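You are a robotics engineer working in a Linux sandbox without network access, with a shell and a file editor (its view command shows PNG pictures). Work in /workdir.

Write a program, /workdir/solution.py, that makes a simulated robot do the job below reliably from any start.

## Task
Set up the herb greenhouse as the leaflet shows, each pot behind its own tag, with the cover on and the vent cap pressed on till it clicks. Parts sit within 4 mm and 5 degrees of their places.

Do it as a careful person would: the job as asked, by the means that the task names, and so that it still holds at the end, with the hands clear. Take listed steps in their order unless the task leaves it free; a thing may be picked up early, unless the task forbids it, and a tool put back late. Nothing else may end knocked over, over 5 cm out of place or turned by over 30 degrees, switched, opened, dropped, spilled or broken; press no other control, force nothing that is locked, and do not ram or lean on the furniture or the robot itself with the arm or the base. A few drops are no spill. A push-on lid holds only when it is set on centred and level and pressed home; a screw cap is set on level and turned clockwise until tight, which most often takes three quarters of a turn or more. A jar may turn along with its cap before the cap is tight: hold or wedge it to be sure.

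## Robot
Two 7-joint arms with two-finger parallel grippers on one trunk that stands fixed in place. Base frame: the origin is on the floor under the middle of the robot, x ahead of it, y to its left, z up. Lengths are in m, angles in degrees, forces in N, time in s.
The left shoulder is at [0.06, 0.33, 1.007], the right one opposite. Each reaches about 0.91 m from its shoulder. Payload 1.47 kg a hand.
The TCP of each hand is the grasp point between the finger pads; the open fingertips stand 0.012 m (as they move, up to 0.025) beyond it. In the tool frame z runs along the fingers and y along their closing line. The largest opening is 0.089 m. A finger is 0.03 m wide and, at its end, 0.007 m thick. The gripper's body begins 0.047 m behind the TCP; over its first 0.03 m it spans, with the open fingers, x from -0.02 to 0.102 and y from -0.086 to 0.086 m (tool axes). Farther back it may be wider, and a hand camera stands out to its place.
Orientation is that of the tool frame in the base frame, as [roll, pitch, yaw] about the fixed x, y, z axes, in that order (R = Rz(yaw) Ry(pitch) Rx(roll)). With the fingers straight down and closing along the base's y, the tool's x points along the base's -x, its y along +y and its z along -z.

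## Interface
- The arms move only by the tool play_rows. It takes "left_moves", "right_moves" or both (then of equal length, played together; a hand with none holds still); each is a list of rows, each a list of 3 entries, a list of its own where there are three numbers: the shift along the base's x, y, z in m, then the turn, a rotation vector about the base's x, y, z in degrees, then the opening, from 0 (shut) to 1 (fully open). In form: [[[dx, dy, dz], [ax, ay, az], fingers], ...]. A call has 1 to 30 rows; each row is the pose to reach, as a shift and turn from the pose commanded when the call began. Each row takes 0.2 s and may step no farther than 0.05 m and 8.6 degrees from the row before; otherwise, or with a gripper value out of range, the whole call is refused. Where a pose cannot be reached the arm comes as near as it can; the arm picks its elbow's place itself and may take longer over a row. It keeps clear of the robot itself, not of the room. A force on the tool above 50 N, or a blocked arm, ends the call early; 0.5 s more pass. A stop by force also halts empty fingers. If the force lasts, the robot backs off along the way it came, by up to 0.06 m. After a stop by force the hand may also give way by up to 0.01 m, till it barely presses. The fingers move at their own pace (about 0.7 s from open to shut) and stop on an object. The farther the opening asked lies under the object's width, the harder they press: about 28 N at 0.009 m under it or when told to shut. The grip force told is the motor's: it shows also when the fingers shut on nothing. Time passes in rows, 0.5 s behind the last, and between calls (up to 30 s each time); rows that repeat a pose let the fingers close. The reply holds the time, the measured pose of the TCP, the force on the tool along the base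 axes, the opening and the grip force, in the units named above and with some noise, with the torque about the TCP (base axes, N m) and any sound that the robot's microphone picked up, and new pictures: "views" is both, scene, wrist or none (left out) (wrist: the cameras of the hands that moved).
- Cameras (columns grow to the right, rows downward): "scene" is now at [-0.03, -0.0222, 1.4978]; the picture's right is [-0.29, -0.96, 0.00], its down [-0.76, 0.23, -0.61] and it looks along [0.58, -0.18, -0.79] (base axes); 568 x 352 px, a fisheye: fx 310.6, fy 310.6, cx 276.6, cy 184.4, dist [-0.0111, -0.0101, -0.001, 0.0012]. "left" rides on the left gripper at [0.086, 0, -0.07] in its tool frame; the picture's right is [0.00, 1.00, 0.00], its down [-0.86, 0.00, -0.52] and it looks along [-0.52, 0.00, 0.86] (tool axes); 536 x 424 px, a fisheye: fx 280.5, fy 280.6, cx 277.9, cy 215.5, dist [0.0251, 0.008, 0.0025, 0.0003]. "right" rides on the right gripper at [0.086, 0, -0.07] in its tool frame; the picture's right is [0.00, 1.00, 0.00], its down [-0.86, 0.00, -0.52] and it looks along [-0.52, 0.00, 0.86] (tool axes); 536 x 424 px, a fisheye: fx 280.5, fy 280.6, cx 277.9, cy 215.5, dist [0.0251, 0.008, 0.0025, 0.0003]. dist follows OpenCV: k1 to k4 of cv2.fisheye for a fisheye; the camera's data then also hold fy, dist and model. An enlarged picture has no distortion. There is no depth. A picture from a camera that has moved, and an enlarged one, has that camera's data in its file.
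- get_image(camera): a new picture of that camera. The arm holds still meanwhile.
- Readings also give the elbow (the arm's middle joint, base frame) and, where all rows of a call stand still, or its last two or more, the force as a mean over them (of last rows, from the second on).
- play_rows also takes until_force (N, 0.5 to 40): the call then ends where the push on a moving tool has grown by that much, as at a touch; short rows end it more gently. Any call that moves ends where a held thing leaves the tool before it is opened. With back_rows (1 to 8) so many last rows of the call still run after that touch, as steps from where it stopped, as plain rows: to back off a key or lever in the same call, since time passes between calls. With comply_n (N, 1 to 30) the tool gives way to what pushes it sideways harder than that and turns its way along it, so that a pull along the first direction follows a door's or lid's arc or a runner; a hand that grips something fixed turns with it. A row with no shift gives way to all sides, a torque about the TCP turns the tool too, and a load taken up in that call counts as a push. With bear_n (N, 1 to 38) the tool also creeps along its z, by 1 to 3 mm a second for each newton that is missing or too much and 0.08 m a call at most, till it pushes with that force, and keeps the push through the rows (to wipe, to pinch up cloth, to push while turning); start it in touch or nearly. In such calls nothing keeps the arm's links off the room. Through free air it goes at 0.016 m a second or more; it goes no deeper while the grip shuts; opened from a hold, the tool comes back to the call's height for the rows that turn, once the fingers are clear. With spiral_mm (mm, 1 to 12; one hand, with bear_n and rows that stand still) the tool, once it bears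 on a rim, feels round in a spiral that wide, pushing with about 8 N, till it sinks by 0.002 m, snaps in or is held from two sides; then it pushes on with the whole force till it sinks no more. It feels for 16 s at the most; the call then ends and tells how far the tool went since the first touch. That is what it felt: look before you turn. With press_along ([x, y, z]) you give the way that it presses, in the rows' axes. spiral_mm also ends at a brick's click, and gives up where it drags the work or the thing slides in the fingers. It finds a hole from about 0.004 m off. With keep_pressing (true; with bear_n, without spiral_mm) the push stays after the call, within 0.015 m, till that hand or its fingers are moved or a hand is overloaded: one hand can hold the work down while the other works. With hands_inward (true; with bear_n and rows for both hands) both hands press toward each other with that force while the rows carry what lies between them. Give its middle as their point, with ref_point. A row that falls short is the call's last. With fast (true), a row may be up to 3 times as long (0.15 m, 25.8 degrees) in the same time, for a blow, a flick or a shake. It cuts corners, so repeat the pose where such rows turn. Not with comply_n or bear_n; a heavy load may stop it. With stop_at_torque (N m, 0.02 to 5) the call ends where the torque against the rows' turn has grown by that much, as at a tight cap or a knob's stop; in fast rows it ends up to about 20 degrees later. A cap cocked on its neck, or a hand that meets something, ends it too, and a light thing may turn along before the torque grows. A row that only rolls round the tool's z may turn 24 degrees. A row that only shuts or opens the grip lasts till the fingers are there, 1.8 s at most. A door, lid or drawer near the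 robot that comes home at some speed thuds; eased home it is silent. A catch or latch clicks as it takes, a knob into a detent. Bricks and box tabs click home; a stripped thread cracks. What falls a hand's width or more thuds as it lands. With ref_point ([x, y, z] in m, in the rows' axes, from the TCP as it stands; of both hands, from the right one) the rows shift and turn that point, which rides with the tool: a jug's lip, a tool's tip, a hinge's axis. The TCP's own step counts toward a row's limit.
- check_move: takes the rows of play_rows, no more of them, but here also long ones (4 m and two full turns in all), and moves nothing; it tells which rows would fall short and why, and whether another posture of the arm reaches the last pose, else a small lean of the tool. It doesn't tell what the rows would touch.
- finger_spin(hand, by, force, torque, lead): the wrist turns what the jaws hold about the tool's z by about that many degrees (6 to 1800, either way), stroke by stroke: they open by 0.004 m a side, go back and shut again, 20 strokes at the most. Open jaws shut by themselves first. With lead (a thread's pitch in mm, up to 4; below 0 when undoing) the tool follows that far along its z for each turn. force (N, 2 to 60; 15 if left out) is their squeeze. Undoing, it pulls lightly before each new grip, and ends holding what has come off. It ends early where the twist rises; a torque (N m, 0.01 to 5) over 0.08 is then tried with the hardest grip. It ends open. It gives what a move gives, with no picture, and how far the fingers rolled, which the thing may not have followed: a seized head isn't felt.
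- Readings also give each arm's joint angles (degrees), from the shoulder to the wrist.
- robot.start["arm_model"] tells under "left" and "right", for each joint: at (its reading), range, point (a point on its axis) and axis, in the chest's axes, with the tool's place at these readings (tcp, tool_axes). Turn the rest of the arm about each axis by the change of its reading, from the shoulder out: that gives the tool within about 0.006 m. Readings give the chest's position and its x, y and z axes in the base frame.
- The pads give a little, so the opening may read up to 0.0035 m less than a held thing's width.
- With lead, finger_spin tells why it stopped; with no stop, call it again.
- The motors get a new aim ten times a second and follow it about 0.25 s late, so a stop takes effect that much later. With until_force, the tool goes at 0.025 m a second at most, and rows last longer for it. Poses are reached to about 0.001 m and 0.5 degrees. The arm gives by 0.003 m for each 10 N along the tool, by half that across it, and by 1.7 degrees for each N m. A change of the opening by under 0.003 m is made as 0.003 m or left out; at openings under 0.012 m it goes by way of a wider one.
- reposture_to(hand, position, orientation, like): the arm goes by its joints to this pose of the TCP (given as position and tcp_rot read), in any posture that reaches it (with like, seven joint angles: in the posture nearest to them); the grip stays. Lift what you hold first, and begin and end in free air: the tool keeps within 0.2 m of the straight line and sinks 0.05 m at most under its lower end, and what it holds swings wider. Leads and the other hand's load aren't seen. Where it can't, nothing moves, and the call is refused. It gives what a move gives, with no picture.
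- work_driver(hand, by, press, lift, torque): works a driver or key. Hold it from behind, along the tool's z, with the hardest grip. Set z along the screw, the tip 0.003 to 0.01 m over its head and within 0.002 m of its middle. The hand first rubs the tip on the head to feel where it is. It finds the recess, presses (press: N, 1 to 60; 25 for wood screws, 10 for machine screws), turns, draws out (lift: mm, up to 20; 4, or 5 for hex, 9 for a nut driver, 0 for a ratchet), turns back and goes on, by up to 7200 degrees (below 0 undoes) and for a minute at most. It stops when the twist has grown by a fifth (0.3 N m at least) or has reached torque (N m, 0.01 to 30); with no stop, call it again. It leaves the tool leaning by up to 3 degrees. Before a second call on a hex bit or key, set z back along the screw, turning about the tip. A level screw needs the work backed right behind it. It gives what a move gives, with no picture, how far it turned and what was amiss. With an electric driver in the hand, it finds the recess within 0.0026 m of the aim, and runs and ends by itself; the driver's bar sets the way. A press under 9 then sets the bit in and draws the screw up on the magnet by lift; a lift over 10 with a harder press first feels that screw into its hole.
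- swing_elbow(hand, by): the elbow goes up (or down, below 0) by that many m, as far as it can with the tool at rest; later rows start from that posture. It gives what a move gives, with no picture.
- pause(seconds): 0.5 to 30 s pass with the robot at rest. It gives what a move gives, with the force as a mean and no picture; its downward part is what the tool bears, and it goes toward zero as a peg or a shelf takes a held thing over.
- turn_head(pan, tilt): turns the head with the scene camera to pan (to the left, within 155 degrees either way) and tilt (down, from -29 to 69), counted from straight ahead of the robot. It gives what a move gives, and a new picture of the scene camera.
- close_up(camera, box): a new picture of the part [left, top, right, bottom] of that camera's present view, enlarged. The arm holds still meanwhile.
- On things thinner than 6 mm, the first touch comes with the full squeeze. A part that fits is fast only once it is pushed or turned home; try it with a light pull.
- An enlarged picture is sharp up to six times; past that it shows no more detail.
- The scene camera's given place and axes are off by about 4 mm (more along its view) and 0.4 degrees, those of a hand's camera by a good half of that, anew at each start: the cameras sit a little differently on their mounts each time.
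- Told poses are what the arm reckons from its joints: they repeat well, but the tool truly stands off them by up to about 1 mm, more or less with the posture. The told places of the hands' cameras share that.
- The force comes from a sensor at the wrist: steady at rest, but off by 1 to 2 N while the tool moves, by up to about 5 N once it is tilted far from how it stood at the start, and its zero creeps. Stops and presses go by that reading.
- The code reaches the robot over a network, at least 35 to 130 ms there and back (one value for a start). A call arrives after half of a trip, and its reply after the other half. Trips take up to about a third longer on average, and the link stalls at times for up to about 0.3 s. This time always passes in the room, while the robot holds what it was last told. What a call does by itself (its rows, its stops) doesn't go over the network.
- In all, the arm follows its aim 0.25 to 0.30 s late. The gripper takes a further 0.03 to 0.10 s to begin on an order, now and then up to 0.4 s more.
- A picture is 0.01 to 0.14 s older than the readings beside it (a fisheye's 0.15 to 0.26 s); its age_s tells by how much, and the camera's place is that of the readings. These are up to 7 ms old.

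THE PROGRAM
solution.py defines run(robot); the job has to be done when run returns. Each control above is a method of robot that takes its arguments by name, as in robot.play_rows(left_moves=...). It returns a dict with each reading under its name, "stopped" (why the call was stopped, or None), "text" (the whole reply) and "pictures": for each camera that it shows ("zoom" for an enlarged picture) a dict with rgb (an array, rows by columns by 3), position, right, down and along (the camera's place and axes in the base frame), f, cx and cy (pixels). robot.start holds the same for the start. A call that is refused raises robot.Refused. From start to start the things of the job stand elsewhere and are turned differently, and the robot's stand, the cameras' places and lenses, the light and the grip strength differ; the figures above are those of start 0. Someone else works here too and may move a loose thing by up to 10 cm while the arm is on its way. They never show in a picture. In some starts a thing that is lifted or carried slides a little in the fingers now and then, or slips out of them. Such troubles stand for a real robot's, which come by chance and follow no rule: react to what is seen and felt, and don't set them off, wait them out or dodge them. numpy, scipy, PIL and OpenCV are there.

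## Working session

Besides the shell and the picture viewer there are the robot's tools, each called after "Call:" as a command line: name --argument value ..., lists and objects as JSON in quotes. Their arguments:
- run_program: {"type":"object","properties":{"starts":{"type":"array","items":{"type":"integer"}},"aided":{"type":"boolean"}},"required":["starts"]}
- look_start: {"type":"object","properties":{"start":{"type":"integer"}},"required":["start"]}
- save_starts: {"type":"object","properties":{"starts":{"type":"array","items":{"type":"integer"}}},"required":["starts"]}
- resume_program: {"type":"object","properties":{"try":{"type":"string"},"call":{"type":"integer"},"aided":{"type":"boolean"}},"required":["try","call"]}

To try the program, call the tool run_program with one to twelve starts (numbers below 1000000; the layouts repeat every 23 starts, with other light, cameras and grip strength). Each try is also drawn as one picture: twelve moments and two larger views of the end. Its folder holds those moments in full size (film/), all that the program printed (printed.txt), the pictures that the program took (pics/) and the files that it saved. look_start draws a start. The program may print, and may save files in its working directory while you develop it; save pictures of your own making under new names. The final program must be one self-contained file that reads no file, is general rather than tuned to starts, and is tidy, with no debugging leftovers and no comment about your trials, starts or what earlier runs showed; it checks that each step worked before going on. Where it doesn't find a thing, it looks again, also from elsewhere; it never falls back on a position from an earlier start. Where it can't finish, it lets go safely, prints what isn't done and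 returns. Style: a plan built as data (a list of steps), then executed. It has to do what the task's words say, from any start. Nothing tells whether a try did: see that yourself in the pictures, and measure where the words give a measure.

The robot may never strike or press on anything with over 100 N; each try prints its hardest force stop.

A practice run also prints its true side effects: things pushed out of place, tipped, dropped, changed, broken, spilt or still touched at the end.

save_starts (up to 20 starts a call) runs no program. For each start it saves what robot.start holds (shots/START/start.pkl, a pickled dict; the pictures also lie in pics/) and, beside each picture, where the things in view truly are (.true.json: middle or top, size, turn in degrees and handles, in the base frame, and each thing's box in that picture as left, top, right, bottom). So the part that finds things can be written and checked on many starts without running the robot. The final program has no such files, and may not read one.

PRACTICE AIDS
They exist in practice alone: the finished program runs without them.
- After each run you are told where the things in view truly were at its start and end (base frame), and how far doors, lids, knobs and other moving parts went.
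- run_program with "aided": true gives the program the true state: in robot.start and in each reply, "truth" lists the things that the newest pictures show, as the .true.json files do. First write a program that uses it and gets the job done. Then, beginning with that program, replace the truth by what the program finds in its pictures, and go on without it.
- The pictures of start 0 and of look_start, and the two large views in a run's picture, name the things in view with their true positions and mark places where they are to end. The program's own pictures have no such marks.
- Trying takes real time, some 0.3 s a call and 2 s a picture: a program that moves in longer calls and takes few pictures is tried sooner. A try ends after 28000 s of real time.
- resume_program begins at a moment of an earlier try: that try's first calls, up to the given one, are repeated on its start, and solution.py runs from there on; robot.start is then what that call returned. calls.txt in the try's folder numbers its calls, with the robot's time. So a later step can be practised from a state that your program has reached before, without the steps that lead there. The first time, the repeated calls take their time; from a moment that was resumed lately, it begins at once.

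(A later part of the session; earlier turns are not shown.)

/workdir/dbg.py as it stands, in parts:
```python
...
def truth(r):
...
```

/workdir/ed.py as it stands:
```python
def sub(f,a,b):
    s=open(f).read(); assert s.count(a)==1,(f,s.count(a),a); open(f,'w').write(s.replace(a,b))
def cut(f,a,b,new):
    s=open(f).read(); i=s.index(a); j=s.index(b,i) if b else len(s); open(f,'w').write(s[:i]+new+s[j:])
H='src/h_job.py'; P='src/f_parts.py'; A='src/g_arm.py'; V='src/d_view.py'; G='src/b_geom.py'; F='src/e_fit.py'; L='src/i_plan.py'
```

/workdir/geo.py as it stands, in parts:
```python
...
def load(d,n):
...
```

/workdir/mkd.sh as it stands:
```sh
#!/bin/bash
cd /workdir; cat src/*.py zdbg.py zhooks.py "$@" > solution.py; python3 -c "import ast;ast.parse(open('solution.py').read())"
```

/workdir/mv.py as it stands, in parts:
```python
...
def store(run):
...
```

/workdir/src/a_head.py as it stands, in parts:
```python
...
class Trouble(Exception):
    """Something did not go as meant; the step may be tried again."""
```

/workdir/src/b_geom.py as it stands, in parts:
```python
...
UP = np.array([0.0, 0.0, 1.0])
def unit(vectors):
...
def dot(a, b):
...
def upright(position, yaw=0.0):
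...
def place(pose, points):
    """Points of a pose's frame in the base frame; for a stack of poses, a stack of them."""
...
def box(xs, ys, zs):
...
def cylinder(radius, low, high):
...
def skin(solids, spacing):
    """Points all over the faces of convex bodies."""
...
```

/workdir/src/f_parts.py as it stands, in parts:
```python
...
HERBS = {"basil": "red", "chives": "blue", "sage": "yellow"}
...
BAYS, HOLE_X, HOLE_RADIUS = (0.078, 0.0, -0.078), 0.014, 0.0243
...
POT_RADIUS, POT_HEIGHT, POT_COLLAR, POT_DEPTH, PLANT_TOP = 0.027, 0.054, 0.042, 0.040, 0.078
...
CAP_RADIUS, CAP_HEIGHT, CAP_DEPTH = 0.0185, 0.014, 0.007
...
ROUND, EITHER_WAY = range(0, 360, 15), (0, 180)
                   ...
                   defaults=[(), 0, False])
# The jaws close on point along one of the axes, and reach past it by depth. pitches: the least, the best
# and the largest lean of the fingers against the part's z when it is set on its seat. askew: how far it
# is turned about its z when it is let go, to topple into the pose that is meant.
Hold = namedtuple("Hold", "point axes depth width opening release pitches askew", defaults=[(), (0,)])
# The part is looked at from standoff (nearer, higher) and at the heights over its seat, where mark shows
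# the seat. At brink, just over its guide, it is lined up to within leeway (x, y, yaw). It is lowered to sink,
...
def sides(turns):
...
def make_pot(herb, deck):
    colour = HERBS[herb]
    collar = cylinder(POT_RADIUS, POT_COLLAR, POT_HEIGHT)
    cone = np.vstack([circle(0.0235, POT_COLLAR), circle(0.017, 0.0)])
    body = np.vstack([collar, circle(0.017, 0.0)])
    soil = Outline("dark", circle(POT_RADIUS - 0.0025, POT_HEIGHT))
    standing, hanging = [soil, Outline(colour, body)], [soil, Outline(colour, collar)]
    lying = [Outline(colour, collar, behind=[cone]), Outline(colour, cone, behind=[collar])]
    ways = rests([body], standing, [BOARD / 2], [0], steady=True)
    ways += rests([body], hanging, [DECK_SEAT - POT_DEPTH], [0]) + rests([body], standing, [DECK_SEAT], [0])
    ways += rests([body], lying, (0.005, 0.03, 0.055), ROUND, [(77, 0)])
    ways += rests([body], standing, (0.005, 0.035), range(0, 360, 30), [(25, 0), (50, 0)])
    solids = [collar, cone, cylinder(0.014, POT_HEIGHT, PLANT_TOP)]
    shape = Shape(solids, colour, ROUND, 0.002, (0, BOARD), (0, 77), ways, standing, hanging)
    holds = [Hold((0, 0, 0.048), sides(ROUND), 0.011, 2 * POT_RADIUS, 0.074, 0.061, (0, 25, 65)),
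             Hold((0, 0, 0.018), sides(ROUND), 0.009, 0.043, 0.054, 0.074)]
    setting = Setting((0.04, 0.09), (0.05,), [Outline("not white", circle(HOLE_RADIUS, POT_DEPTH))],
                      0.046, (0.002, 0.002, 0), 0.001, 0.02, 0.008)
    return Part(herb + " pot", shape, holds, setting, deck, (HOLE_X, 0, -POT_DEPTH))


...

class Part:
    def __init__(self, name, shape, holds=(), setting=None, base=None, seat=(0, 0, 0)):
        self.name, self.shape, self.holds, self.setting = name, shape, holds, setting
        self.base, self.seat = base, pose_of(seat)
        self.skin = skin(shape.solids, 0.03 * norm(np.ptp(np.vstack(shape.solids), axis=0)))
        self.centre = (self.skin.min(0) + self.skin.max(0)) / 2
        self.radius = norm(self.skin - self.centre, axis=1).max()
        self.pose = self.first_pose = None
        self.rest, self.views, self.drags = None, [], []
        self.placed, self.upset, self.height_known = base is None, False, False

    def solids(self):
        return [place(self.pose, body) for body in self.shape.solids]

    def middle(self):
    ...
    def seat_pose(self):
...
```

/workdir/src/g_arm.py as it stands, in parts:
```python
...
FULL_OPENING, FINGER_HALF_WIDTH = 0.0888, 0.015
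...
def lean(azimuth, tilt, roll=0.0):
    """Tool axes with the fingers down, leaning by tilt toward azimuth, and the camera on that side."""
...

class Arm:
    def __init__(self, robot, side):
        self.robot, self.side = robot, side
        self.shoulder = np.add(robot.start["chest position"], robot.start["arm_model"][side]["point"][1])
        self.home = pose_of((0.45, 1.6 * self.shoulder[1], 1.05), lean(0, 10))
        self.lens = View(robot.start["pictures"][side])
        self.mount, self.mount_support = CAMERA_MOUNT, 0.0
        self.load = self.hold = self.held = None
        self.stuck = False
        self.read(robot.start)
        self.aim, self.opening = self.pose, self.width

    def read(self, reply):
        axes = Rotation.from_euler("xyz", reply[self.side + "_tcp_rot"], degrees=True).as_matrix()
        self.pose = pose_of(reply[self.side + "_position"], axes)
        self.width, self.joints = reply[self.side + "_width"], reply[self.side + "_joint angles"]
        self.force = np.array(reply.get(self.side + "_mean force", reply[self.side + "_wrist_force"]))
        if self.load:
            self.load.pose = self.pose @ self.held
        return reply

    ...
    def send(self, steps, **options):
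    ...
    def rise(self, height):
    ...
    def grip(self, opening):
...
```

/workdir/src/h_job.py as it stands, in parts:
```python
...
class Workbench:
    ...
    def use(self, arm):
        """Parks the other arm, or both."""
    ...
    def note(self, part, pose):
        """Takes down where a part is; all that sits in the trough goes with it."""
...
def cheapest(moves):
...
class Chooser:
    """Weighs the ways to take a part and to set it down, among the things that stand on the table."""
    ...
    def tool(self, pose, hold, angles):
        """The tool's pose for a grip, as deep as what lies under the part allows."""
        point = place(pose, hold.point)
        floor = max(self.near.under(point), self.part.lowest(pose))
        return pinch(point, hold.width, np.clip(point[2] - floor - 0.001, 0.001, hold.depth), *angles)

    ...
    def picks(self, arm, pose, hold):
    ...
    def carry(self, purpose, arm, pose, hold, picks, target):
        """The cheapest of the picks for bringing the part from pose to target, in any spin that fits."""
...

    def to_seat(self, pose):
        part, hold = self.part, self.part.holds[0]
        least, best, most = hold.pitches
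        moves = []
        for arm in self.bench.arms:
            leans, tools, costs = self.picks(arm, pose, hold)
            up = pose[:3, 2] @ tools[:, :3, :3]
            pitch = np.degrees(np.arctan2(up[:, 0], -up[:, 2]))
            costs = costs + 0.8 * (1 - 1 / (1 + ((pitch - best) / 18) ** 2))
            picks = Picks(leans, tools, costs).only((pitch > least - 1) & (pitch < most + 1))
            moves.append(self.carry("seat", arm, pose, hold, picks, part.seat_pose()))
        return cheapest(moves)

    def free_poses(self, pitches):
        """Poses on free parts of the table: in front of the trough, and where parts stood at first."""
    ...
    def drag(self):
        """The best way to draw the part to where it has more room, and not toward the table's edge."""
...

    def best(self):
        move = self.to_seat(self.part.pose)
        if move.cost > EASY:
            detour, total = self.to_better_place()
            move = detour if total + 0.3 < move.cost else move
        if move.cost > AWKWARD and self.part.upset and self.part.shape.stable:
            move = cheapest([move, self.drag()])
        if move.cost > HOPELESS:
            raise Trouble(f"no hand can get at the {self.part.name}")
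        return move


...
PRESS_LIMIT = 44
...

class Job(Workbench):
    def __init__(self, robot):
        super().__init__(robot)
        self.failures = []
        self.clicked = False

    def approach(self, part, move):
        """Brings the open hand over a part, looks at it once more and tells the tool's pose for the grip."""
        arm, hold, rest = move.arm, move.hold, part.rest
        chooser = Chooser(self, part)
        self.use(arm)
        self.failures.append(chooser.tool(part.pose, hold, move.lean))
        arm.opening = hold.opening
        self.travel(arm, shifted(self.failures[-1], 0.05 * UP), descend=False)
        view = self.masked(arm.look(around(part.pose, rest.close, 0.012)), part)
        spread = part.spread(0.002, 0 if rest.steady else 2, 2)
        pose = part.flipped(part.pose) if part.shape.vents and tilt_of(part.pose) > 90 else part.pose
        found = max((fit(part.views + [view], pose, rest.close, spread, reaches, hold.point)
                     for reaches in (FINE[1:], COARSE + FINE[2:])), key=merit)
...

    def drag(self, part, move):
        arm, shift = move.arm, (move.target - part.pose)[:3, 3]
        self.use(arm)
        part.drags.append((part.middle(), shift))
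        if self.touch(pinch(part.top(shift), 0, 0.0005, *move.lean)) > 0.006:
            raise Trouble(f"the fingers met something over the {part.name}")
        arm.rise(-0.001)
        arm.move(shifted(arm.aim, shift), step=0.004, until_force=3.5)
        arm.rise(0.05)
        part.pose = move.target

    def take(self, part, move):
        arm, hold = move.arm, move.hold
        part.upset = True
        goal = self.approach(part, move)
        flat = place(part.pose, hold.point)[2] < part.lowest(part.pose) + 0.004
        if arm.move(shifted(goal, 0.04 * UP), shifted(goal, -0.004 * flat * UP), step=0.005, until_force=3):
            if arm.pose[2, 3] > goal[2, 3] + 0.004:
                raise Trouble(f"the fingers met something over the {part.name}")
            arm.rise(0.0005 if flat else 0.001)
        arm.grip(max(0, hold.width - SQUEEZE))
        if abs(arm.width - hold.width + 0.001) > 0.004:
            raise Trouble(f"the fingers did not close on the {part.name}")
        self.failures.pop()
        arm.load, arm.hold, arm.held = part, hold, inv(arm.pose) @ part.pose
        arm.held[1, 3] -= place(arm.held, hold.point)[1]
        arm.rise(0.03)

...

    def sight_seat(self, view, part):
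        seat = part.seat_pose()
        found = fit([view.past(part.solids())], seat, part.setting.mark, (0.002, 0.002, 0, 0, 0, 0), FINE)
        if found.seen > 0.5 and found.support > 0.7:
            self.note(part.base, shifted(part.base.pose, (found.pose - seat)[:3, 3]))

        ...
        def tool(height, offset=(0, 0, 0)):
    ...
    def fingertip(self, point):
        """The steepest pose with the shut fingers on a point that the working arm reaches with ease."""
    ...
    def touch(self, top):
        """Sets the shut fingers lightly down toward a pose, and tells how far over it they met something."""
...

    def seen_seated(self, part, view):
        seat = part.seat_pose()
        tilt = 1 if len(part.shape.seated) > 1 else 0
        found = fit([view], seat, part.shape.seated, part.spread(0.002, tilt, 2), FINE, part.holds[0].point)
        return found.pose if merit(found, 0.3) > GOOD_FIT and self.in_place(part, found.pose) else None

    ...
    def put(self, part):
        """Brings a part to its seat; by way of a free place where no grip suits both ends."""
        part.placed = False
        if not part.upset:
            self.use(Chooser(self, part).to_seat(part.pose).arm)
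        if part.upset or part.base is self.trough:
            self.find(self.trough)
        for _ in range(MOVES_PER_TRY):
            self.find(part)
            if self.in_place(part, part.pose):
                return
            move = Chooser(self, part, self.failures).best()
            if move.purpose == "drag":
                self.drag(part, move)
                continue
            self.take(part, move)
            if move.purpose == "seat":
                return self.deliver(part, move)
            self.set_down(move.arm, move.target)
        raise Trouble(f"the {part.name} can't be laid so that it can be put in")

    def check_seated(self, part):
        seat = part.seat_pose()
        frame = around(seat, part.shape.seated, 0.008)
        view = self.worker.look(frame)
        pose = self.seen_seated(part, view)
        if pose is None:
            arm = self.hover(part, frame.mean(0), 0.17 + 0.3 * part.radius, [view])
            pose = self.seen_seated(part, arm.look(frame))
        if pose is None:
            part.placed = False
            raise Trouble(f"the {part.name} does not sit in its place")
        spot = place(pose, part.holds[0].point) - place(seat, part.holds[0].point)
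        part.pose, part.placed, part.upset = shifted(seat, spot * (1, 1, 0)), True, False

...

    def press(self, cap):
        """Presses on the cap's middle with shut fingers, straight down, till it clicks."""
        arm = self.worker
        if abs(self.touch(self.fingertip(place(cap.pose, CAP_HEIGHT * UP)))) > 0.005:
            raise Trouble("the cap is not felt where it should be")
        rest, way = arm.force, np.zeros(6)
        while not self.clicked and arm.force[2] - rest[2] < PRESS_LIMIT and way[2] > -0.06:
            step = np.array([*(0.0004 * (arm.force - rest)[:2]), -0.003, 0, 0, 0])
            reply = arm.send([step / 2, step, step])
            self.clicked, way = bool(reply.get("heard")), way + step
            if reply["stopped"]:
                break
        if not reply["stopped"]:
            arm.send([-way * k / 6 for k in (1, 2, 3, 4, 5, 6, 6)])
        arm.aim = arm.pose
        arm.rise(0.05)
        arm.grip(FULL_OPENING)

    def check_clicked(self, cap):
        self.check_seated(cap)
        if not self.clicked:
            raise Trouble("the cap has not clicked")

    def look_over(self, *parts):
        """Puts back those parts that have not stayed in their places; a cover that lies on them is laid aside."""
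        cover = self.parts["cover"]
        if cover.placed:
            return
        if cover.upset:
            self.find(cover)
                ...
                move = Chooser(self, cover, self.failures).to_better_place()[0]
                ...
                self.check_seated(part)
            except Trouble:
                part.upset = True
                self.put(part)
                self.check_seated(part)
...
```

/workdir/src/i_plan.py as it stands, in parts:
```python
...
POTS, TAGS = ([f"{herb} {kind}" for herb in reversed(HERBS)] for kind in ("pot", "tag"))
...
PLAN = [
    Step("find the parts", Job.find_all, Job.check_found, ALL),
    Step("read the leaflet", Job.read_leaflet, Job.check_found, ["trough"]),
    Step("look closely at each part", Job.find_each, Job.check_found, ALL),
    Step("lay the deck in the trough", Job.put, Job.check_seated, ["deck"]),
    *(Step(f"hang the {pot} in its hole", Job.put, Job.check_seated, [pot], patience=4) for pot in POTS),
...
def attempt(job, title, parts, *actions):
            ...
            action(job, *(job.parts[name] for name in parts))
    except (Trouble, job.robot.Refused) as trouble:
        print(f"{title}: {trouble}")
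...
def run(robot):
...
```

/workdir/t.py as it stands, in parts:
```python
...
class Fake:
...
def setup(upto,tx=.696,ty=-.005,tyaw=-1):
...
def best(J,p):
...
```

```bash
cd /workdir && python3 - <<'E'
import subprocess
from PIL import Image
rows=[]
for s,f in ((95,'closer chives pot'),(73,'closer chives pot'),(98,'closer basil pot')):
    subprocess.run(['python3','mv.py',f'042_start{s}','6','260',f],capture_output=True)
    im=Image.open('tmp/m.png'); rows.append(im.crop((0,0,1560,260)).copy())
out=Image.new('RGB',(1560,780))
for i,r in enumerate(rows): out.paste(r,(0,260*i))
out.save('tmp/m2.png')
E
grep -n -B8 -A4 "INJECT DROP sage pot" runs/042_start96/log.txt | cut -c1-170
```

```text
128-[ 79 156.8]  search sage pot 0.92 rest 0 [576.4 226.6 750. ] y0.0 t0.0 | err [-0.6  0.6  0. ] yaw 0.0 true tilt 0
129-[ 79 156.8]  TAKE sage pot seat 0.57 r [45. 25.  0.  0.] -> [718.  -89.1 753.7] y-0.8 t0.0
130-[ 80 159.3]   . r play 7 [572.9 223.2 863.5] w 0.0741 g 0.1 F [ 0.3  0.7 -0.8] [ 35  48  18  74 -22  36  14]  
131-[ 81 159.3]  take sage pot sup 0.81 seen 1.00 moved [ 0.2 -0.7 -0.2  0.   0.   0. ] | err [-0.4 -0.1 -0.2] yaw 0.0 true tilt 0
132-[ 81 159.3]     check sup 0.96 seen 1.00
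133-[ 82 163.1]  . r play 15 [572.9 222.5 812.7] w 0.0741 g 0.1 F [ 0.1  0.4 -0.6] [ 36  53  15  75 -23  30  16]  
134-[ 83 164.6]  . r play 2 [573.  222.4 813. ] w 0.0541 g 28.0 F [ 0.5  0.3 -0.1] [ 36  53  15  75 -23  30  16]  
135-[ 84 166.2]  . r play 5 [573.  222.9 843. ] w 0.0541 g 27.7 F [ 0.6  0.3 -1.5] [ 36  50  16  75 -22  33  15]  
136:[ 84 166.2]  INJECT DROP sage pot 6 18
137-[ 85 169.0]  . r play 11 [602.  133.7 851. ] w 0.0736 g 0.1 F [ 0.5  0.1 -0.5] [ 29  40  14  89 -26  28  10]  
138-[ 85 169.0]  TROUBLE in put (injected) sage pot dropped
139-[ 85 169.0] === RECOVER
140-[ 86 170.7]  . r play 5 [602.2 133.5 871.3] w 0.0736 g 0.0 F [ 0.9  0.4 -0.8] [ 29  39  15  88 -24  30   9]  HEARD thud, thud, thud
```

View /workdir/tmp/m2.png

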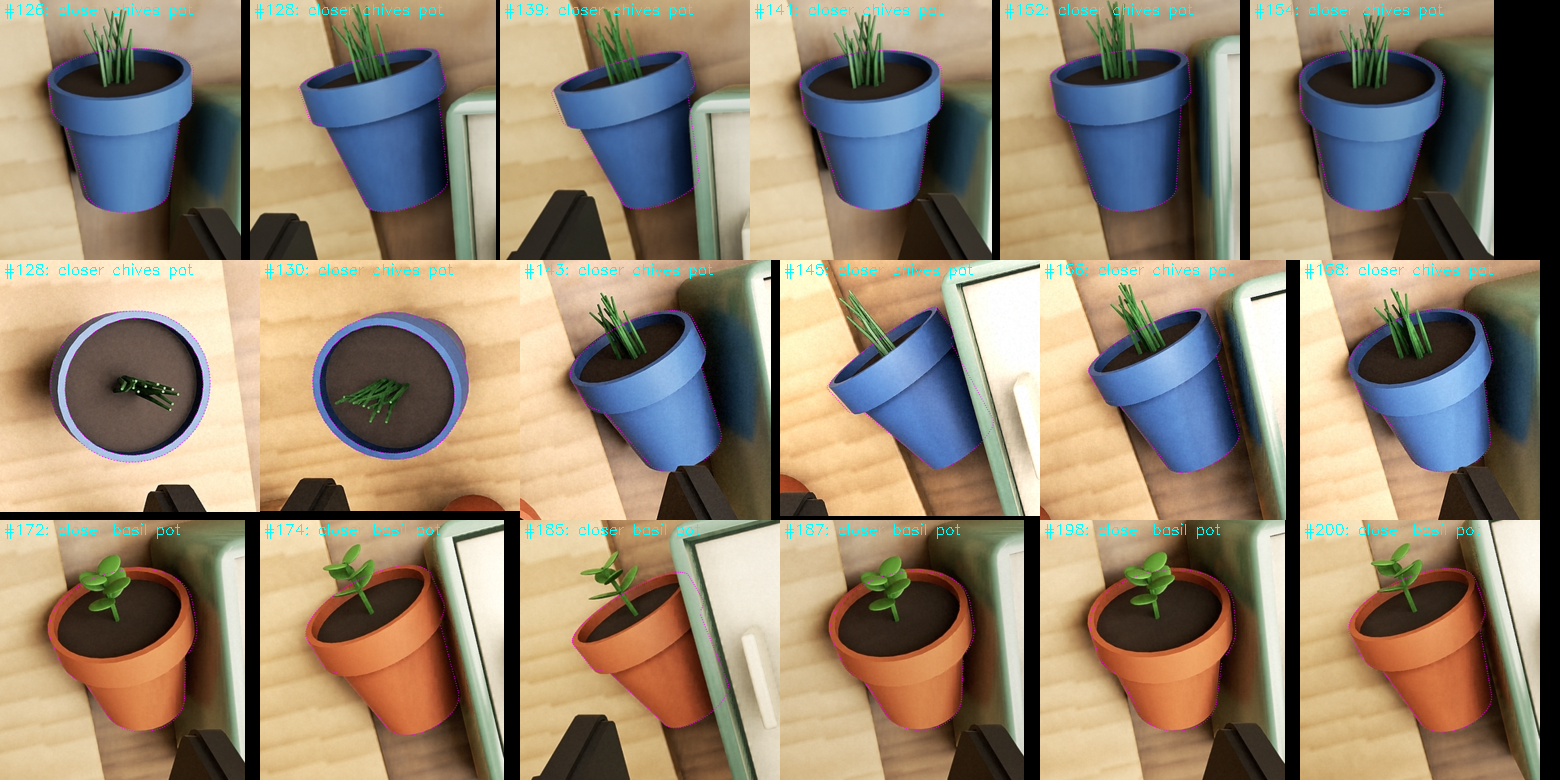

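```bash
cd /workdir && python3 - <<'E'
from ed import *
sub(P,'''# is turned about its z when it is let go, to topple into the pose that is meant.
Hold = namedtuple("Hold", "point axes depth width opening release pitches askew", defaults=[(), (0,)])''','''# is turned about its z when it is let go, to topple into the pose that is meant. short: how far the point
# is moved toward the hand.
Hold = namedtuple("Hold", "point axes depth width opening release pitches askew short", defaults=[(), (0,), 0])''')
sub(P,"solids = [collar, cone, cylinder(0.014, POT_HEIGHT, PLANT_TOP)]","solids = [collar, cone, cylinder(0.011, POT_HEIGHT, PLANT_TOP)]")
sub(P,"""             Hold((0, 0, 0.018), sides(ROUND), 0.009, 0.043, 0.054, 0.074)]""","""             Hold((0, 0, 0.018), sides(ROUND), 0.009, 0.043, 0.054, 0.074),
             Hold((0, 0, POT_HEIGHT / 2), [UP, -UP], 0.009, POT_HEIGHT, 0.07, 0.07, short=0.017)]""")
sub(H,'''        point = place(pose, hold.point)
        floor =''','''        point = place(pose, hold.point) - hold.short * lean(*angles[:3])[:, 2]
        floor =''')
E
cat > t7.py <<'E'
from t import *
for run,name,keys in (('042_start95','chives pot',(128,154,222)),('042_start73','chives pot',(145,184)),('042_start98','basil pot',(174,240)),('040_start73','chives pot',(148,685))):
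    V,M=store(run); tr=V[12].truth['herb trough']
    for k in keys:
        J,p=setup(name,tr['centre'][0],tr['centre'][1],tr['yaw']+90)
        for n in TAGS+['basil pot','cap']:
            m=[m[2] for m in M if m[0]=='search '+n and 11<m[1]<35][0]; J.note(J.parts[n],m)
        p=J.parts[name]; p.upset=True; p.pose=[m[2] for m in M if m[0]=='closer '+name and m[1]==k][0]
        print(run,k,p.pose[:3,3].round(3),best(J,p))
        C=Chooser(J,p)
        print('   ',[(a.side[0],float(C.picks(a,p.pose,h).costs.min(initial=99).round(2))) for h in p.holds for a in J.arms])
E
python3 t7.py; cat zdrag.py; tail -30 zdbg.py
```

```text
042_start95 128 [0.744 0.154 0.76 ] aside 1.41 l w0.054 [-92.2  15.   12.8   0. ] -> [0.575 0.026 0.757] t77 14.9s
    [('l', 5.06), ('r', 99.0), ('l', 9.96), ('r', 15.0), ('l', 1.08), ('r', 99.0)]
042_start95 154 [0.724 0.157 0.759] aside 1.43 l w0.054 [-96.   15.   12.1   0. ] -> [0.575 0.026 0.757] t77 16.7s
    [('l', 7.75), ('r', 13.91), ('l', 10.44), ('r', 13.94), ('l', 1.08), ('r', 11.17)]
042_start95 222 [0.692 0.162 0.762] aside 1.42 l w0.054 [-98.7  15.   10.4   0. ] -> [0.575 0.026 0.757] t77 19.0s
    [('l', 7.97), ('r', 15.32), ('l', 10.63), ('r', 12.82), ('l', 1.08), ('r', 8.28)]
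042_start73 145 [0.693 0.147 0.758] aside 1.71 l w0.054 [-71.   20.   11.9  -0.3] -> [0.593 0.193 0.767] t77 19.0s
    [('l', 7.58), ('r', 10.3), ('l', 11.74), ('r', 11.07), ('l', 1.37), ('r', 99.0)]
042_start73 184 [0.666 0.148 0.759] aside 1.70 l w0.054 [-76.2  10.   11.1  -0.3] -> [0.593 0.193 0.767] t77 20.7s
    [('l', 8.94), ('r', 11.0), ('l', 11.11), ('r', 11.69), ('l', 1.35), ('r', 11.9)]
042_start98 174 [0.687 0.153 0.759] aside 1.97 l w0.054 [-257.7  -35.   -22.6    0.3] -> [0.538 0.23  0.767] t77 22.4s
    [('l', 4.92), ('r', 8.58), ('l', 10.76), ('r', 11.74), ('l', 1.74), ('r', 11.5)]
042_start98 240 [0.655 0.158 0.758] aside 1.41 l w0.054 [-266.   -35.   -21.2    0. ] -> [0.538 0.23  0.767] t77 22.3s
    [('l', 6.94), ('r', 10.41), ('l', 10.74), ('r', 11.68), ('l', 1.19), ('r', 9.91)]
040_start73 148 [0.723 0.164 0.758] aside 1.45 l w0.054 [-97.8  15.   10.9   0. ] -> [0.593 0.193 0.767] t77 18.9s
    [('l', 5.79), ('r', 14.96), ('l', 1.92), ('r', 15.39), ('l', 1.08), ('r', 10.11)]
040_start73 685 [0.649 0.146 0.758] aside 1.70 l w0.054 [-76.   10.   11.4  -0.3] -> [0.593 0.193 0.767] t77 20.9s
    [('l', 9.75), ('r', 10.42), ('l', 11.36), ('r', 11.34), ('l', 1.35), ('r', 10.57)]
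# practice only: lay parts down and drag them
def lay(job, part, pitch):
    job.find(part); ch = Chooser(job, part)
    ways = [(arm, part.holds[0], ch.picks(arm, part.pose, part.holds[0])) for arm in job.arms]
    spot = pose_of((ch.front + 0.02, job.trough.pose[1, 3] + {'basil pot': 0.0, 'basil tag': 0.1, 'cap': -0.1}[part.name], job.table))
    m = cheapest(ch.carry('aside', a, part.pose, h, p, spot @ laid(part.shape.solids, 0, yaw, pitch)) for a, h, p in ways for yaw in range(0, 360, 30))
    job.take(part, m); job.set_down(m.arm, m.target)
def probe(job, *parts):
    for part, pitch in zip(parts, (90, 0, 77)):
        try:
            lay(job, part, pitch)
            for k in range(3):
                job.find(part); before = part.middle(); m = Chooser(job, part, job.failures).drag(); sh = (m.target - part.pose)[:3, 3]
                job.drag(part, m); job.find(part)
                log('DRAGGED', part.name, 'asked', sh * 1000, 'went', (part.middle() - before) * 1000, 'lean', np.array(m.lean), 'tilt', round(tilt_of(part.pose)))
        except Trouble as e: log('probe trouble', e); job.recover()
PLAN[3:] = [Step('probe', probe, lambda *a: None, ['basil tag', 'cap', 'basil pot'])]
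        S['depth'] += 1
        try:
            out = f(self, *a, **k); return out
        except Trouble as e:
            log('TROUBLE in', name, e); raise
        finally:
            S['depth'] -= 1
            if after:
                try: after(self, out, FITS[n0:], *a, **k)
                except Exception: log('dbg', traceback.format_exc()[-300:])
    setattr(cls, name, g)
def a_search(self, out, fits, view, part, *a, **k):
    if not out: return log('search', part.name, 'nothing')
    o = out[0]
    log('search', part.name, f'{o.score:.2f}', 'rest', part.shape.rests.index(o.rest) if False else [r is o.rest for r in part.shape.rests].index(True), ps(o.pose), vs(part, o.pose, view.key))
    if o.score > 0.4 or not view.from_afar: mark('search ' + part.name, view, o.pose, o.rest.outlines)
def fitlog(label, part, fits, n=2):
    for views, p0, outl, f in sorted(fits, key=lambda x: -x[3].support)[:n]:
        log(label, part.name, f'sup {f.support:.2f} seen {f.seen:.2f} moved', between(p0, f.pose) * ([1000] * 3 + [1] * 3), '' if label == 'seat' else vs(part, f.pose, views[-1].key))
        mark(f'{label} {part.name}', views[-1], f.pose, outl)
wrap(Workbench, 'search', a_search)
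_run = run
def run(robot):
    t0 = _time.process_time()
    try: _run(Spy(robot))
    except Exception: print(traceback.format_exc()[-900:])
    finally:
        import resource; log('end; cpu', _time.process_time() - t0, 'MB', resource.getrusage(0).ru_maxrss // 1024)
        pickle.dump(STORE, open('store.pkl', 'wb'))
        print('calls', S['call'], 'time', S['time'])
```

```bash
cd /workdir && sed -n 1,60p zdbg.py; sed -n 118,123p runs/042_start95/calls.txt | cut -c1-140;  sed -n 135,138p runs/042_start73/calls.txt | cut -c1-140; sed -n 164,167p runs/042_start98/calls.txt | cut -c1-140; ls -la runs/042_start95/store.pkl
```

```text
# ======== development wrapper
import pickle, time as _time, traceback
np.set_printoptions(precision=1, suppress=True, linewidth=200)
LOG = open('log.txt', 'w')
STORE = {'views': {}, 'marks': []}
S = dict(call=0, tcall=0, time=0.0, truth={}, job=None, depth=0)
TN = {'trough': 'herb trough', 'deck': 'pot deck', 'cover': 'clear cover', 'cap': 'vent cap'}
def log(*a):
    print(f"[{S['call']:3d} {S['time']:5.1f}]" + ' ' * S['depth'], *a, file=LOG, flush=True)
def ps(p): return 'None' if p is None else f'{p[:3,3]*1000} y{yaw_of(p):.1f} t{tilt_of(p):.1f}'
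def vs(part, pose, key):
    t = STORE['views'][key][2].get(TN.get(part.name, part.name))
    if t is None or pose is None: return ''
    mid = place(pose, part.centre)
    return f"| err {(mid - t['centre'])*1000} yaw {nearest(yaw_of(pose) - t['yaw'] - 90, 0, 180) if part.shape.spins is not ROUND else 0:.1f} true tilt {t['tilt']}"
class Spy:
    def __init__(s, robot): s.r = robot; s.start = robot.start; s.Refused = robot.Refused
    def __getattr__(s, name):
        def call(**k):
            S['call'] += 1
            try: r = getattr(s.r, name)(**k)
            except s.Refused as e:
                log('REFUSED', name, e); raise
            S['time'] = r.get('time', S['time'])
            for t in r.get('truth', []) or []: S['truth'][t['name']] = (t, S['call']); S['tcall'] = S['call']
            if name in ('play_rows', 'reposture_to'):
                side = k.get('hand') or ('left' if 'left_moves' in k else 'right')
                log('.', side[0], name[:4], len(k.get(side + '_moves', [])), np.array(r[side + '_position']) * 1000, 'w', r[side + '_width'], 'g', r[side + '_grasp_force'], 'F', np.array(r[side + '_wrist_force']),
                    np.array(r[side + '_joint angles']).round().astype(int), (r['stopped'] or '')[:70], 'HEARD ' + str(r['heard']) if r.get('heard') else '')
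            elif r.get('heard'): log('HEARD', r['heard'])
            return r
        return call
_vinit = View.__init__
def bare(v): return {a: b for a, b in v.__dict__.items() if a not in ('rgb', 'fields')}
def vinit(self, picture, *a, **k):
    _vinit(self, picture, *a, **k)
    self.key = S['call']
    if S['call']: STORE['views'][self.key] = (cv2.imencode('.png', self.rgb.astype(np.uint8))[1], bare(self), {n: t for n, (t, w) in S['truth'].items() if w == S['tcall']})
View.__init__ = vinit
FITS = []
class Stub:
    def __init__(s, v): s.key, s.blockers, s.pose, s.from_afar = v.key, v.blockers, v.pose, v.from_afar
_fit = fit
def fit(views, pose, outlines, *a, **k):
    f = _fit(views, pose, outlines, *a, **k); FITS.append(([Stub(v) for v in views], pose, outlines, f)); return f
def mark(label, view, pose, outlines):
    STORE['views'][view.key][1]['pose'] = view.pose
    if pose is not None: STORE['marks'].append((label, view.key, pose, [tuple(o) for o in outlines], view.blockers))
def wrap(cls, name, after=None, before=None):
    f = getattr(cls, name)
    def g(self, *a, **k):
        n0 = len(FITS); out = None
        if before: log(before(self, *a, **k))
        S['depth'] += 1
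        try:
            out = f(self, *a, **k); return out
        except Trouble as e:
            log('TROUBLE in', name, e); raise
118 244.3 s play_rows
119 247.4 s play_rows
120 249.0 s play_rows
121 251.7 s play_rows
122 251.8 s get_image
123 254.5 s play_rows
135 272.1 s play_rows
136 276.1 s play_rows
137 277.7 s play_rows
138 279.9 s play_rows
164 345.7 s play_rows
165 348.9 s play_rows
166 350.5 s play_rows
167 353.0 s play_rows
-rw-r--r-- 1 agent agent 60464040 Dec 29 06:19 runs/042_start95/store.pkl
```

```bash
cd /workdir && cat > mkres.py <<'E'
"""mkres.py RUN CALL PART [LAST]: builds a debug solution that goes on from a moment of a try, with PART upset."""
import sys, subprocess
from t import *
run,call,name=sys.argv[1],int(sys.argv[2]),sys.argv[3]
last=sys.argv[4] if len(sys.argv)>4 else name
V,M=store(run)
order=['deck',*POTS,*TAGS,'cover','cap']
first={n:[m[2] for m in M if m[0]=='search '+n and 11<m[1]<40][0].tolist() for n in ['trough']+order}
now=[m[2] for m in M if m[0] in('closer '+name,'search '+name) and m[1]>call][0].tolist()
am={s:{'point':np.array(Fake.start['arm_model'][s]['point']).tolist()} for s in('left','right')}
open('zres.py','w').write(f'''
FIRST={first}; NOW={now}; AM={am}; NAME={name!r}; ORDER={order}; LAST={last!r}
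_jinit = Job.__init__
def jinit(self, robot):
    st = dict(robot.start); st.setdefault('arm_model', AM); st.setdefault('chest position', [0, 0, 1.007])
    st['pictures'] = {{s: robot.get_image(camera=s)['pictures'][s] for s in ('left', 'right')}}
    robot.start = st; _jinit(self, robot); P = self.parts
    for n, p in FIRST.items(): self.note(P[n], np.array(p))
    for h, y in zip(HERBS, BAYS):
        for k in ('pot', 'tag'): P[h + ' ' + k].seat[1, 3] = y
    for n in ORDER[:ORDER.index(NAME)]: P[n].pose = P[n].seat_pose(); P[n].placed = True
    self.trough.height_known = True; P[NAME].upset = True; P[NAME].pose = np.array(NOW)
    self.worker = max(self.arms, key=lambda a: a.pose[0, 3]); self.worker.rise(0.03)
Job.__init__ = jinit
idx = [i for i, s in enumerate(PLAN) if list(s.parts) == [NAME]][0]; end = [i for i, s in enumerate(PLAN) if list(s.parts) == [LAST]][-1]
PLAN[:] = [s._replace(back=0) if i == 0 else s for i, s in enumerate(PLAN[idx:end + 1])]
''')
subprocess.run(['./mkd.sh','zres.py'])
E
python3 mkres.py 042_start95 120 "chives pot"
```

```text
(no output)
```

Call:
resume_program --try "runs/042_start95" --call 120 --aided true

```text
start 95: the program ran to its end; ended at 352 s after 44 calls; force stops 0; side effects: none; picture: runs/043_start95/film.png
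truly, at the start (base frame, m): herb trough middle [0.696, -0.007, 0.771], turned -101.0 degrees; pot deck middle [0.676, -0.257, 0.777], turned 4.0 degrees; basil pot middle [0.677, 0.241, 0.789], turned -92.0 degrees; basil tag middle [0.771, 0.338, 0.775], turned -92.0 degrees; chives pot middle [0.767, 0.238, 0.789], turned -42.0 degrees; chives tag middle [0.641, 0.342, 0.775], turned -92.0 degrees; sage pot middle [0.587, 0.244, 0.789], turned 8.0 degrees; sage tag middle [0.706, 0.34, 0.775], turned -92.0 degrees; clear cover middle [0.684, -0.388, 0.798], turned 4.0 degrees; vent cap middle [0.58, 0.344, 0.757], turned -92.0 degrees; right herb greenhouse board middle [0.68, -0.322, 0.751], turned -86.0 degrees
truly, at the end (base frame, m): herb trough middle [0.696, -0.007, 0.771], turned -101.0 degrees; pot deck middle [0.696, -0.006, 0.805], turned -101.0 degrees; basil pot middle [0.677, 0.241, 0.789], turned -92.0 degrees; basil tag middle [0.771, 0.338, 0.775], turned -92.0 degrees; chives pot middle [0.711, -0.009, 0.793], turned -45.0 degrees; chives tag middle [0.641, 0.342, 0.775], turned -92.0 degrees; sage pot middle [0.695, -0.084, 0.793], turned 4.0 degrees; sage tag middle [0.706, 0.34, 0.775], turned -92.0 degrees; clear cover middle [0.684, -0.388, 0.798], turned 4.0 degrees; vent cap middle [0.58, 0.344, 0.757], turned -92.0 degrees; right herb greenhouse board middle [0.68, -0.322, 0.751], turned -86.0 degrees
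The greenhouse is set up.
calls 44 time 352.1
```

```bash
cd /workdir && grep -A14 "TAKE chives pot aside" runs/043_start95/log.txt | cut -c1-170; grep "TAKE\|closer" runs/043_start95/log.txt | cut -c1-150; python3 mkres.py 042_start98 166 "basil pot"
```

```text
[ 12 262.9]  TAKE chives pot aside 1.45 l [-93.8  15.   12.7   0. ] -> [604.2 213.6 766.9] y120.0 t77.0
[ 13 281.9]   . l play 16 [763.6 161.6 846.8] w 0.0696 g 0.1 F [-0.3  0.4 -0.1] [-14  55  39  71 -22  49 -76]  
[ 14 281.9]  take chives pot sup 0.58 seen 0.64 moved [-0.1 -0.4  1.2 -0.   1.3  1.4] | err [0.3 0.3 1.8] yaw 0.0 true tilt 77
[ 14 281.9]     check sup 0.96 seen 0.68
[ 15 285.6]  . l play 14 [764.  161.8 796.9] w 0.0696 g 0.0 F [-0.1  0.4 -0.8] [-13  59  37  71 -23  44 -76]  
[ 16 286.8]  . l play 2 [764.2 162.  797.2] w 0.054 g 27.7 F [-0.4  0.1 -0.5] [-13  59  37  72 -23  44 -76]  
[ 17 288.4]  . l play 5 [764.4 162.1 826.9] w 0.054 g 28.0 F [ 0.3  0.4 -1.2] [-14  57  39  71 -24  47 -75]  
[ 17 288.4]  SET DOWN [604.2 213.6 766.9] y120.0 t77.0
[ 18 294.7]   . l play 28 [582.4 223.  827.5] w 0.054 g 28.3 F [ 0.1  0.6 -1.1] [ 17  21   3 118 -44  44  78]  
[ 19 298.4]   . l play 24 [582.1 223.2 804.9] w 0.054 g 28.1 F [ 0.   0.9 -0.4] [ 18  24   2 118 -46  42  81] stopped in row 15 (left hand): the force on the tool changed
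[ 19 298.4]   let go chives pot over seat [-106.4  222.8   15.4]
[ 20 299.6]    . l play 2 [582.2 223.1 804.9] w 0.0699 g 0.0 F [ 0.2  1.  -0.3] [ 18  24   2 118 -46  42  81]  
[ 21 301.5]    . l play 6 [582.  222.9 854.9] w 0.0699 g 0.1 F [ 0.2  0.8 -0.5] [ 17  18   4 117 -41  47  76]  
[ 22 304.4]  . l play 11 [582.9 247.4 897. ] w 0.0888 g 0.0 F [ 0.1  0.8 -0.6] [ -3   7  12 126  -2  32   2]  
[ 23 304.4]  search chives pot 0.94 rest 3 [603.5 214.3 766.4] y107.6 t82.2 | err [-0.7 -0.1 -3.3] yaw 0.0 true tilt 78
[ 12 262.9]  closer chives pot 0.75 rest 3 [744.2 154.4 758.8] y-26.6 t77.3 | err [ 0.1 -0.2  1.4] yaw 0.0 true tilt 77
[ 12 262.9]  TAKE chives pot aside 1.45 l [-93.8  15.   12.7   0. ] -> [604.2 213.6 766.9] y120.0 t77.0
[ 27 310.2]  closer chives pot 0.72 rest 3 [603.  214.7 768.2] y73.0 t78.0 | err [-0.4  0.2  1.3] yaw 0.0 true tilt 78
[ 27 310.2]  TAKE chives pot seat 1.50 l [-240.6  -20.     2.9    0.3] -> [710.1  -8.8 753.7] y4.1 t0.0
```

Call:
resume_program --try "runs/042_start98" --call 166 --aided true

```text
start 98: the program ran to its end; ended at 461 s after 44 calls; force stops 0; side effects: none; picture: runs/044_start98/film.png
truly, at the start (base frame, m): herb trough middle [0.696, -0.005, 0.771], turned -91.0 degrees; pot deck middle [0.669, -0.236, 0.777], turned 2.0 degrees; basil pot middle [0.675, 0.24, 0.789], turned -90.0 degrees; basil tag middle [0.766, 0.34, 0.775], turned -90.0 degrees; chives pot middle [0.765, 0.24, 0.789], turned -40.0 degrees; chives tag middle [0.636, 0.34, 0.775], turned -90.0 degrees; sage pot middle [0.601, 0.229, 0.789], turned 81.0 degrees; sage tag middle [0.701, 0.34, 0.775], turned -90.0 degrees; clear cover middle [0.674, -0.367, 0.798], turned 2.0 degrees; vent cap middle [0.575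, 0.34, 0.757], turned -90.0 degrees
truly, at the end (base frame, m): herb trough middle [0.696, -0.005, 0.771], turned -91.0 degrees; pot deck middle [0.695, -0.006, 0.805], turned -91.0 degrees; basil pot middle [0.712, 0.072, 0.793], turned -121.0 degrees; basil tag middle [0.765, 0.34, 0.775], turned -90.0 degrees; chives pot middle [0.71, -0.006, 0.793], turned 3.0 degrees; chives tag middle [0.635, 0.34, 0.775], turned -90.0 degrees; sage pot middle [0.709, -0.084, 0.793], turned -117.0 degrees; sage tag middle [0.7, 0.34, 0.775], turned -90.0 degrees; clear cover middle [0.674, -0.367, 0.798], turned 2.0 degrees; vent cap middle [0.575, 0.34, 0.757], turned -90.0 degrees; right herb greenhouse board middle [0.671, -0.301, 0.751], turned -88.0 degrees
The greenhouse is set up.
calls 44 time 460.8
```

```bash
cd /workdir; cat src/*.py > tmp/all.py; awk 'length>120 {print FILENAME": "FNR": "$0}' src/*.py; python3 - <<'E'
import ast,re,collections
s=open('/workdir/tmp/all.py').read(); t=ast.parse(s)
words=collections.Counter(re.findall(r'[A-Za-z_]\w*',s))
names=set()
for n in ast.walk(t):
    if isinstance(n,(ast.FunctionDef,ast.ClassDef)): names.add(n.name)
    if isinstance(n,ast.Name) and isinstance(n.ctx,ast.Store): names.add(n.id)
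    if isinstance(n,ast.Attribute) and isinstance(n.ctx,ast.Store): names.add(n.attr)
    if isinstance(n,ast.alias): names.add(n.asname or n.name)
    if isinstance(n,ast.arg): names.add(n.arg)
print('once:',[n for n in names if words[n]<2])
for f in ast.walk(t):
    if isinstance(f,ast.FunctionDef):
        st={n.id for n in ast.walk(f) if isinstance(n,ast.Name) and isinstance(n.ctx,ast.Store)}|{a.arg for a in f.args.args}
        ld={n.id for n in ast.walk(f) if isinstance(n,ast.Name) and isinstance(n.ctx,ast.Load)}
        u=st-ld-{'_','self'}
        if u: print(f.name,u)
print('no doc:',[f.name for f in ast.walk(t) if isinstance(f,(ast.FunctionDef,ast.ClassDef)) and not ast.get_docstring(f) and f.end_lineno-f.lineno>9])
E
```

```text
src/g_arm.py: 9: FINGER_SKIN = skin([box((-0.015, 0.015), (0, 0.007), (-0.006, 0)), box((-0.015, 0.015), (0, 0.011), (-0.04, -0.006))], 0.005)
src/g_arm.py: 97:         bend, twist = np.degrees(np.arccos(np.clip([dot(unit(wrist - elbow), along), -dot(side, tool[..., :3, 0])], -1, 1)))
src/h_job.py: 303:         targets = np.array([target @ upright((0, 0, 0), sum(spins)) for spins in product(self.part.shape.spins, hold.askew)])
src/h_job.py: 344:         moves = [(cheapest(self.carry("aside", arm, part.pose, hold, picks, target) for arm, hold, picks in ways), target)
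once: []
no doc: ['make_deck', 'make_pot', 'make_tag', 'make_cap', 'Part', 'Arm', 'Job', 'run', 'to_seat', 'take', 'check_seated']
```

```bash
cd /workdir && cat runs/0[34]*/log.txt | grep -o "HEARD .*" | tr -d ',' | tr ' ' '\n' | sort | uniq -c; grep -h -B3 "HEARD.*snap" runs/036*/log.txt runs/042*/log.txt | grep -v "^--" | awk '{for(i=1;i<=NF;i++) if($i=="F") print $(i+1),$(i+2),$(i+3),$(i+4), $NF}' | paste - - - - | cut -c1-170
```

```text
     46 HEARD
     39 snap
     12 thud
[-1.9 0.5 15.1] [15 5]	[-0.9 0.9 18.1] [15 5]	[-1.8 0.6 20.8] [14 5]	[-2.4 1.4 23.2] [15 snap
[-0.5 0.8 7.4] [ 5]	[-0.3 0.2 9.9] [ 5]	[-1.3 0.7 13. ] 5]	[-3.2 1.5 15.2] [ snap
[-0.4 0.3 20.3] [ 5]	[-1.6 1.2 23.1] [ 5]	[-1.6 1.5 26.1] [ 5]	[-2.6 2.3 28. ] snap
[-1.9 1.7 17.3] [ 8]	[-0.8 1. 19.8] [ 8]	[-1.5 0.8 22.6] [ 8]	[-3. 1.2 24.7] [ snap
[-2.1 0.9 11.9] [ 5]	[-0.4 0.1 14.5] [ 5]	[-1.5 0.6 17.5] [ 5]	[-2.8 1.5 19.5] [ snap
[-0.5 0.3 3.4] [ 5]	[-1.6 1. 6.4] [ 5]	[-0.2 0.2 9.2] [ 5]	[-2. 1.3 11.7] [ snap
[ 0.2 0.7 13.9] 4]	[-1.2 1.3 16.8] [22 4]	[-1.7 1.9 19.1] [22 4]	[-1.7 1.4 21.3] [22 snap
[ 0. 0.8 17.2] 10]	[-1.5 1.7 20.3] [ 10]	[-2.4 1.5 23.3] [ 10]	[-1.3 1.3 24.9] [ snap
[-2.6 0.8 12.3] [11 4]	[-2.3 1.3 15.1] [11 4]	[-0.5 0.6 17.9] [11 4]	[-2.2 1.3 20.6] [11 snap
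[-1.3 0.1 6.4] [ 7]	[-0.7 -0.5 9.3] [ 8]	[-1.5 0.2 12.2] [ 8]	[-2.7 -0.1 14.6] [ snap
[-1.4 -0.3 15.7] [10 4]	[-0.9 -0.2 18.3] [10 4]	[-2.3 0.3 21.5] [10 4]	[-1.1 -0.3 21.9] [10 snap
[-0.9 0.1 14.4] [22 4]	[-2. 0.6 17.3] [22 4]	[-1.8 1.3 20. ] 4]	[-2.4 0.6 21.7] [22 snap
```

```bash
cd /workdir && python3 - <<'E'
from ed import *
sub(A,'''FINGER_SKIN = skin([box((-0.015, 0.015), (0, 0.007), (-0.006, 0)), box((-0.015, 0.015), (0, 0.011), (-0.04, -0.006))], 0.005)
FINGER_SKIN = np.vstack([FINGER_SKIN, skin([box((-0.018, 0.018), (0, 0.03), (-0.075, -0.034))], 0.012)])
''','''FINGER_SKIN = np.vstack([skin([box((-0.015, 0.015), (0, 0.007), (-0.006, 0)),
                               box((-0.015, 0.015), (0, 0.011), (-0.04, -0.006))], 0.005),
                         skin([box((-0.018, 0.018), (0, 0.03), (-0.075, -0.034))], 0.012)])
''')
sub(A,'''        bend, twist = np.degrees(np.arccos(np.clip([dot(unit(wrist - elbow), along), -dot(side, tool[..., :3, 0])], -1, 1)))
''','''        cosines = [dot(unit(wrist - elbow), along), -dot(side, tool[..., :3, 0])]
        bend, twist = np.degrees(np.arccos(np.clip(cosines, -1, 1)))
''')
sub(A,'''class Arm:
    def __init__''','''class Arm:
    """One arm: its readings, the pose last asked of it (aim), and its load with that one's pose in the tool (held)."""

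    def __init__''')
sub(A,"        self.stuck = False\n        self.read(robot.start)","        self.stuck, self.sounds = False, \"\"\n        self.read(robot.start)")
sub(A,'''        if self.load:
            self.load.pose = self.pose @ self.held
''','''        self.sounds += reply.get("heard") or ""
        if self.load:
            self.load.pose = self.pose @ self.held
''')
sub(H,'''        targets = np.array([target @ upright((0, 0, 0), sum(spins)) for spins in product(self.part.shape.spins, hold.askew)])
''','''        targets = np.array([target @ upright((0, 0, 0), spin + askew)
                            for spin in self.part.shape.spins for askew in hold.askew])
''')
sub(H,'''        moves = [(cheapest(self.carry("aside", arm, part.pose, hold, picks, target) for arm, hold, picks in ways), target)
                 for target in self.free_poses(part.shape.stable)]
        for move, target in sorted(moves, key=lambda pair: pair[0].cost)[:40]:
''','''        targets = self.free_poses(part.shape.stable)
        moves = [cheapest(self.carry("aside", arm, part.pose, hold, picks, target) for arm, hold, picks in ways)
                 for target in targets]
        for move, target in sorted(zip(moves, targets), key=lambda pair: pair[0].cost)[:40]:
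''')
sub(H,'''    def to_seat(self, pose):
''','''    def to_seat(self, pose):
        """The cheapest move that brings the part from a pose straight to its seat."""
''')
sub(H,'''    def best(self):
''','''    def best(self):
        """The next move: to the seat if that is easy, else to a better place, else a drag."""
''')
sub(H,'''class Job(Workbench):
    def __init__(self, robot):
        super().__init__(robot)
        self.failures = []
        self.clicked = False
''','''class Job(Workbench):
    """The handling of the parts. failures holds the tool's poses in the grips that went wrong."""

    def __init__(self, robot):
        super().__init__(robot)
        self.failures = []

    def clicked(self):
        """Whether a snap has been heard since a part was last taken."""
        return any(sound in arm.sounds for arm in self.arms for sound in ("snap", "click"))
''')
sub(H,'''    def drag(self, part, move):
''','''    def drag(self, part, move):
        """Draws a part along under the shut fingers."""
''')
sub(H,'''    def take(self, part, move):
''','''    def take(self, part, move):
        """Grips a part and lifts it a little. For a flat one, the fingertips feel for what it lies on."""
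''')
sub(H,'''        self.failures.pop()
''','''        self.failures.pop()
        for either in self.arms:
            either.sounds = ""
''')
sub(H,'''    def sight_seat(self, view, part):
''','''    def sight_seat(self, view, part):
        """Corrects the seat's place by the hole, slot or vent that marks it."""
''')
sub(H,'''    def seen_seated(self, part, view):
''','''    def seen_seated(self, part, view):
        """The part's pose if a view shows it on its seat, else None."""
''')
sub(H,'''        part.placed = False
        if not part.upset:
            self.use(''','''        part.placed, part.upset = False, part.upset or part.placed
        if not part.upset:
            self.use(''')
sub(H,'''    def check_seated(self, part):
''','''    def check_seated(self, part):
        """Looks whether a part is on its seat; if it doesn't seem so, also from elsewhere."""
''')
sub(H,'''        if pose is None:
            part.placed = False
            raise''','''        if pose is None:
            part.placed, part.upset = False, True
            raise''')
sub(H,'''            except Trouble:
                part.upset = True
                self.put(part)''','''            except Trouble:
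                self.put(part)''')
cut(H,'    def press(self, cap):','    def look_over(','''    def press(self, cap):
        """Presses on the cap's middle with shut fingers, straight down, till it clicks."""
        arm = self.worker
        if abs(self.touch(self.fingertip(place(cap.pose, CAP_HEIGHT * UP)))) > 0.005:
            raise Trouble("the cap is not felt where it should be")
        rest, way, stopped = arm.force, np.zeros(6), None
        while not (self.clicked() or stopped) and arm.force[2] - rest[2] < PRESS_LIMIT and way[2] > -0.06:
            step = np.array([*(0.0004 * (arm.force - rest)[:2]), -0.003, 0, 0, 0])
            stopped, way = arm.send([step / 2, step, step])["stopped"], way + step
        if not stopped:
            arm.send([-way * k / 6 for k in (1, 2, 3, 4, 5, 6, 6)])
        arm.aim = arm.pose
        arm.rise(0.05)
        arm.grip(FULL_OPENING)

    def check_clicked(self, cap):
        self.check_seated(cap)
        if not self.clicked():
            raise Trouble("the cap has not clicked")

''')
sub(P,'''# The jaws close on point along one of the axes, and reach past it by depth. pitches: the least, the best
# and the largest lean of the fingers against the part's z when it is set on its seat. askew: how far it
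# is turned about its z when it is let go, to topple into the pose that is meant. short: how far the point
# is moved toward the hand.
''','''# The jaws close along one of the axes, from opening to width, and open again to release. They reach past
# point by depth, less short. pitches: the least, the best and the largest lean of the fingers against the
# part's z when it is set on its seat. askew: how far it is turned about its z when it is let go, so that it
# tips into the pose that is meant. A part's first hold is the one for setting it on its seat.
''')
sub(P,'''class Part:
    def __init__''','''class Part:
    """A part of the kit, whose seat is a pose in the frame of its base.

    It is placed once it has been seen on its seat, and upset while it may lie in any pose.
    """

    def __init__''')
sub(L,'''    except (Trouble, job.robot.Refused) as trouble:''','''    except (Trouble, job.robot.Refused, ValueError, cv2.error) as trouble:''')
sub(L,'''def run(robot):
''','''def run(robot):
    """Works through the plan. Where a step keeps failing, it ends with empty hands and tells what is left."""
''')
E
awk 'length>120 {print FILENAME": "FNR}' src/*.py; ./mkd.sh; python3 t7.py | head -2
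```

```text
042_start95 128 [0.744 0.154 0.76 ] aside 1.41 l w0.054 [-92.2  15.   12.8   0. ] -> [0.575 0.026 0.757] t77 15.8s
    [('l', 5.06), ('r', 99.0), ('l', 9.96), ('r', 15.0), ('l', 1.08), ('r', 99.0)]
```

```bash
cd /workdir && rm -rf old/src10 && cp -r src old/src10
```

```text
(no output)
```

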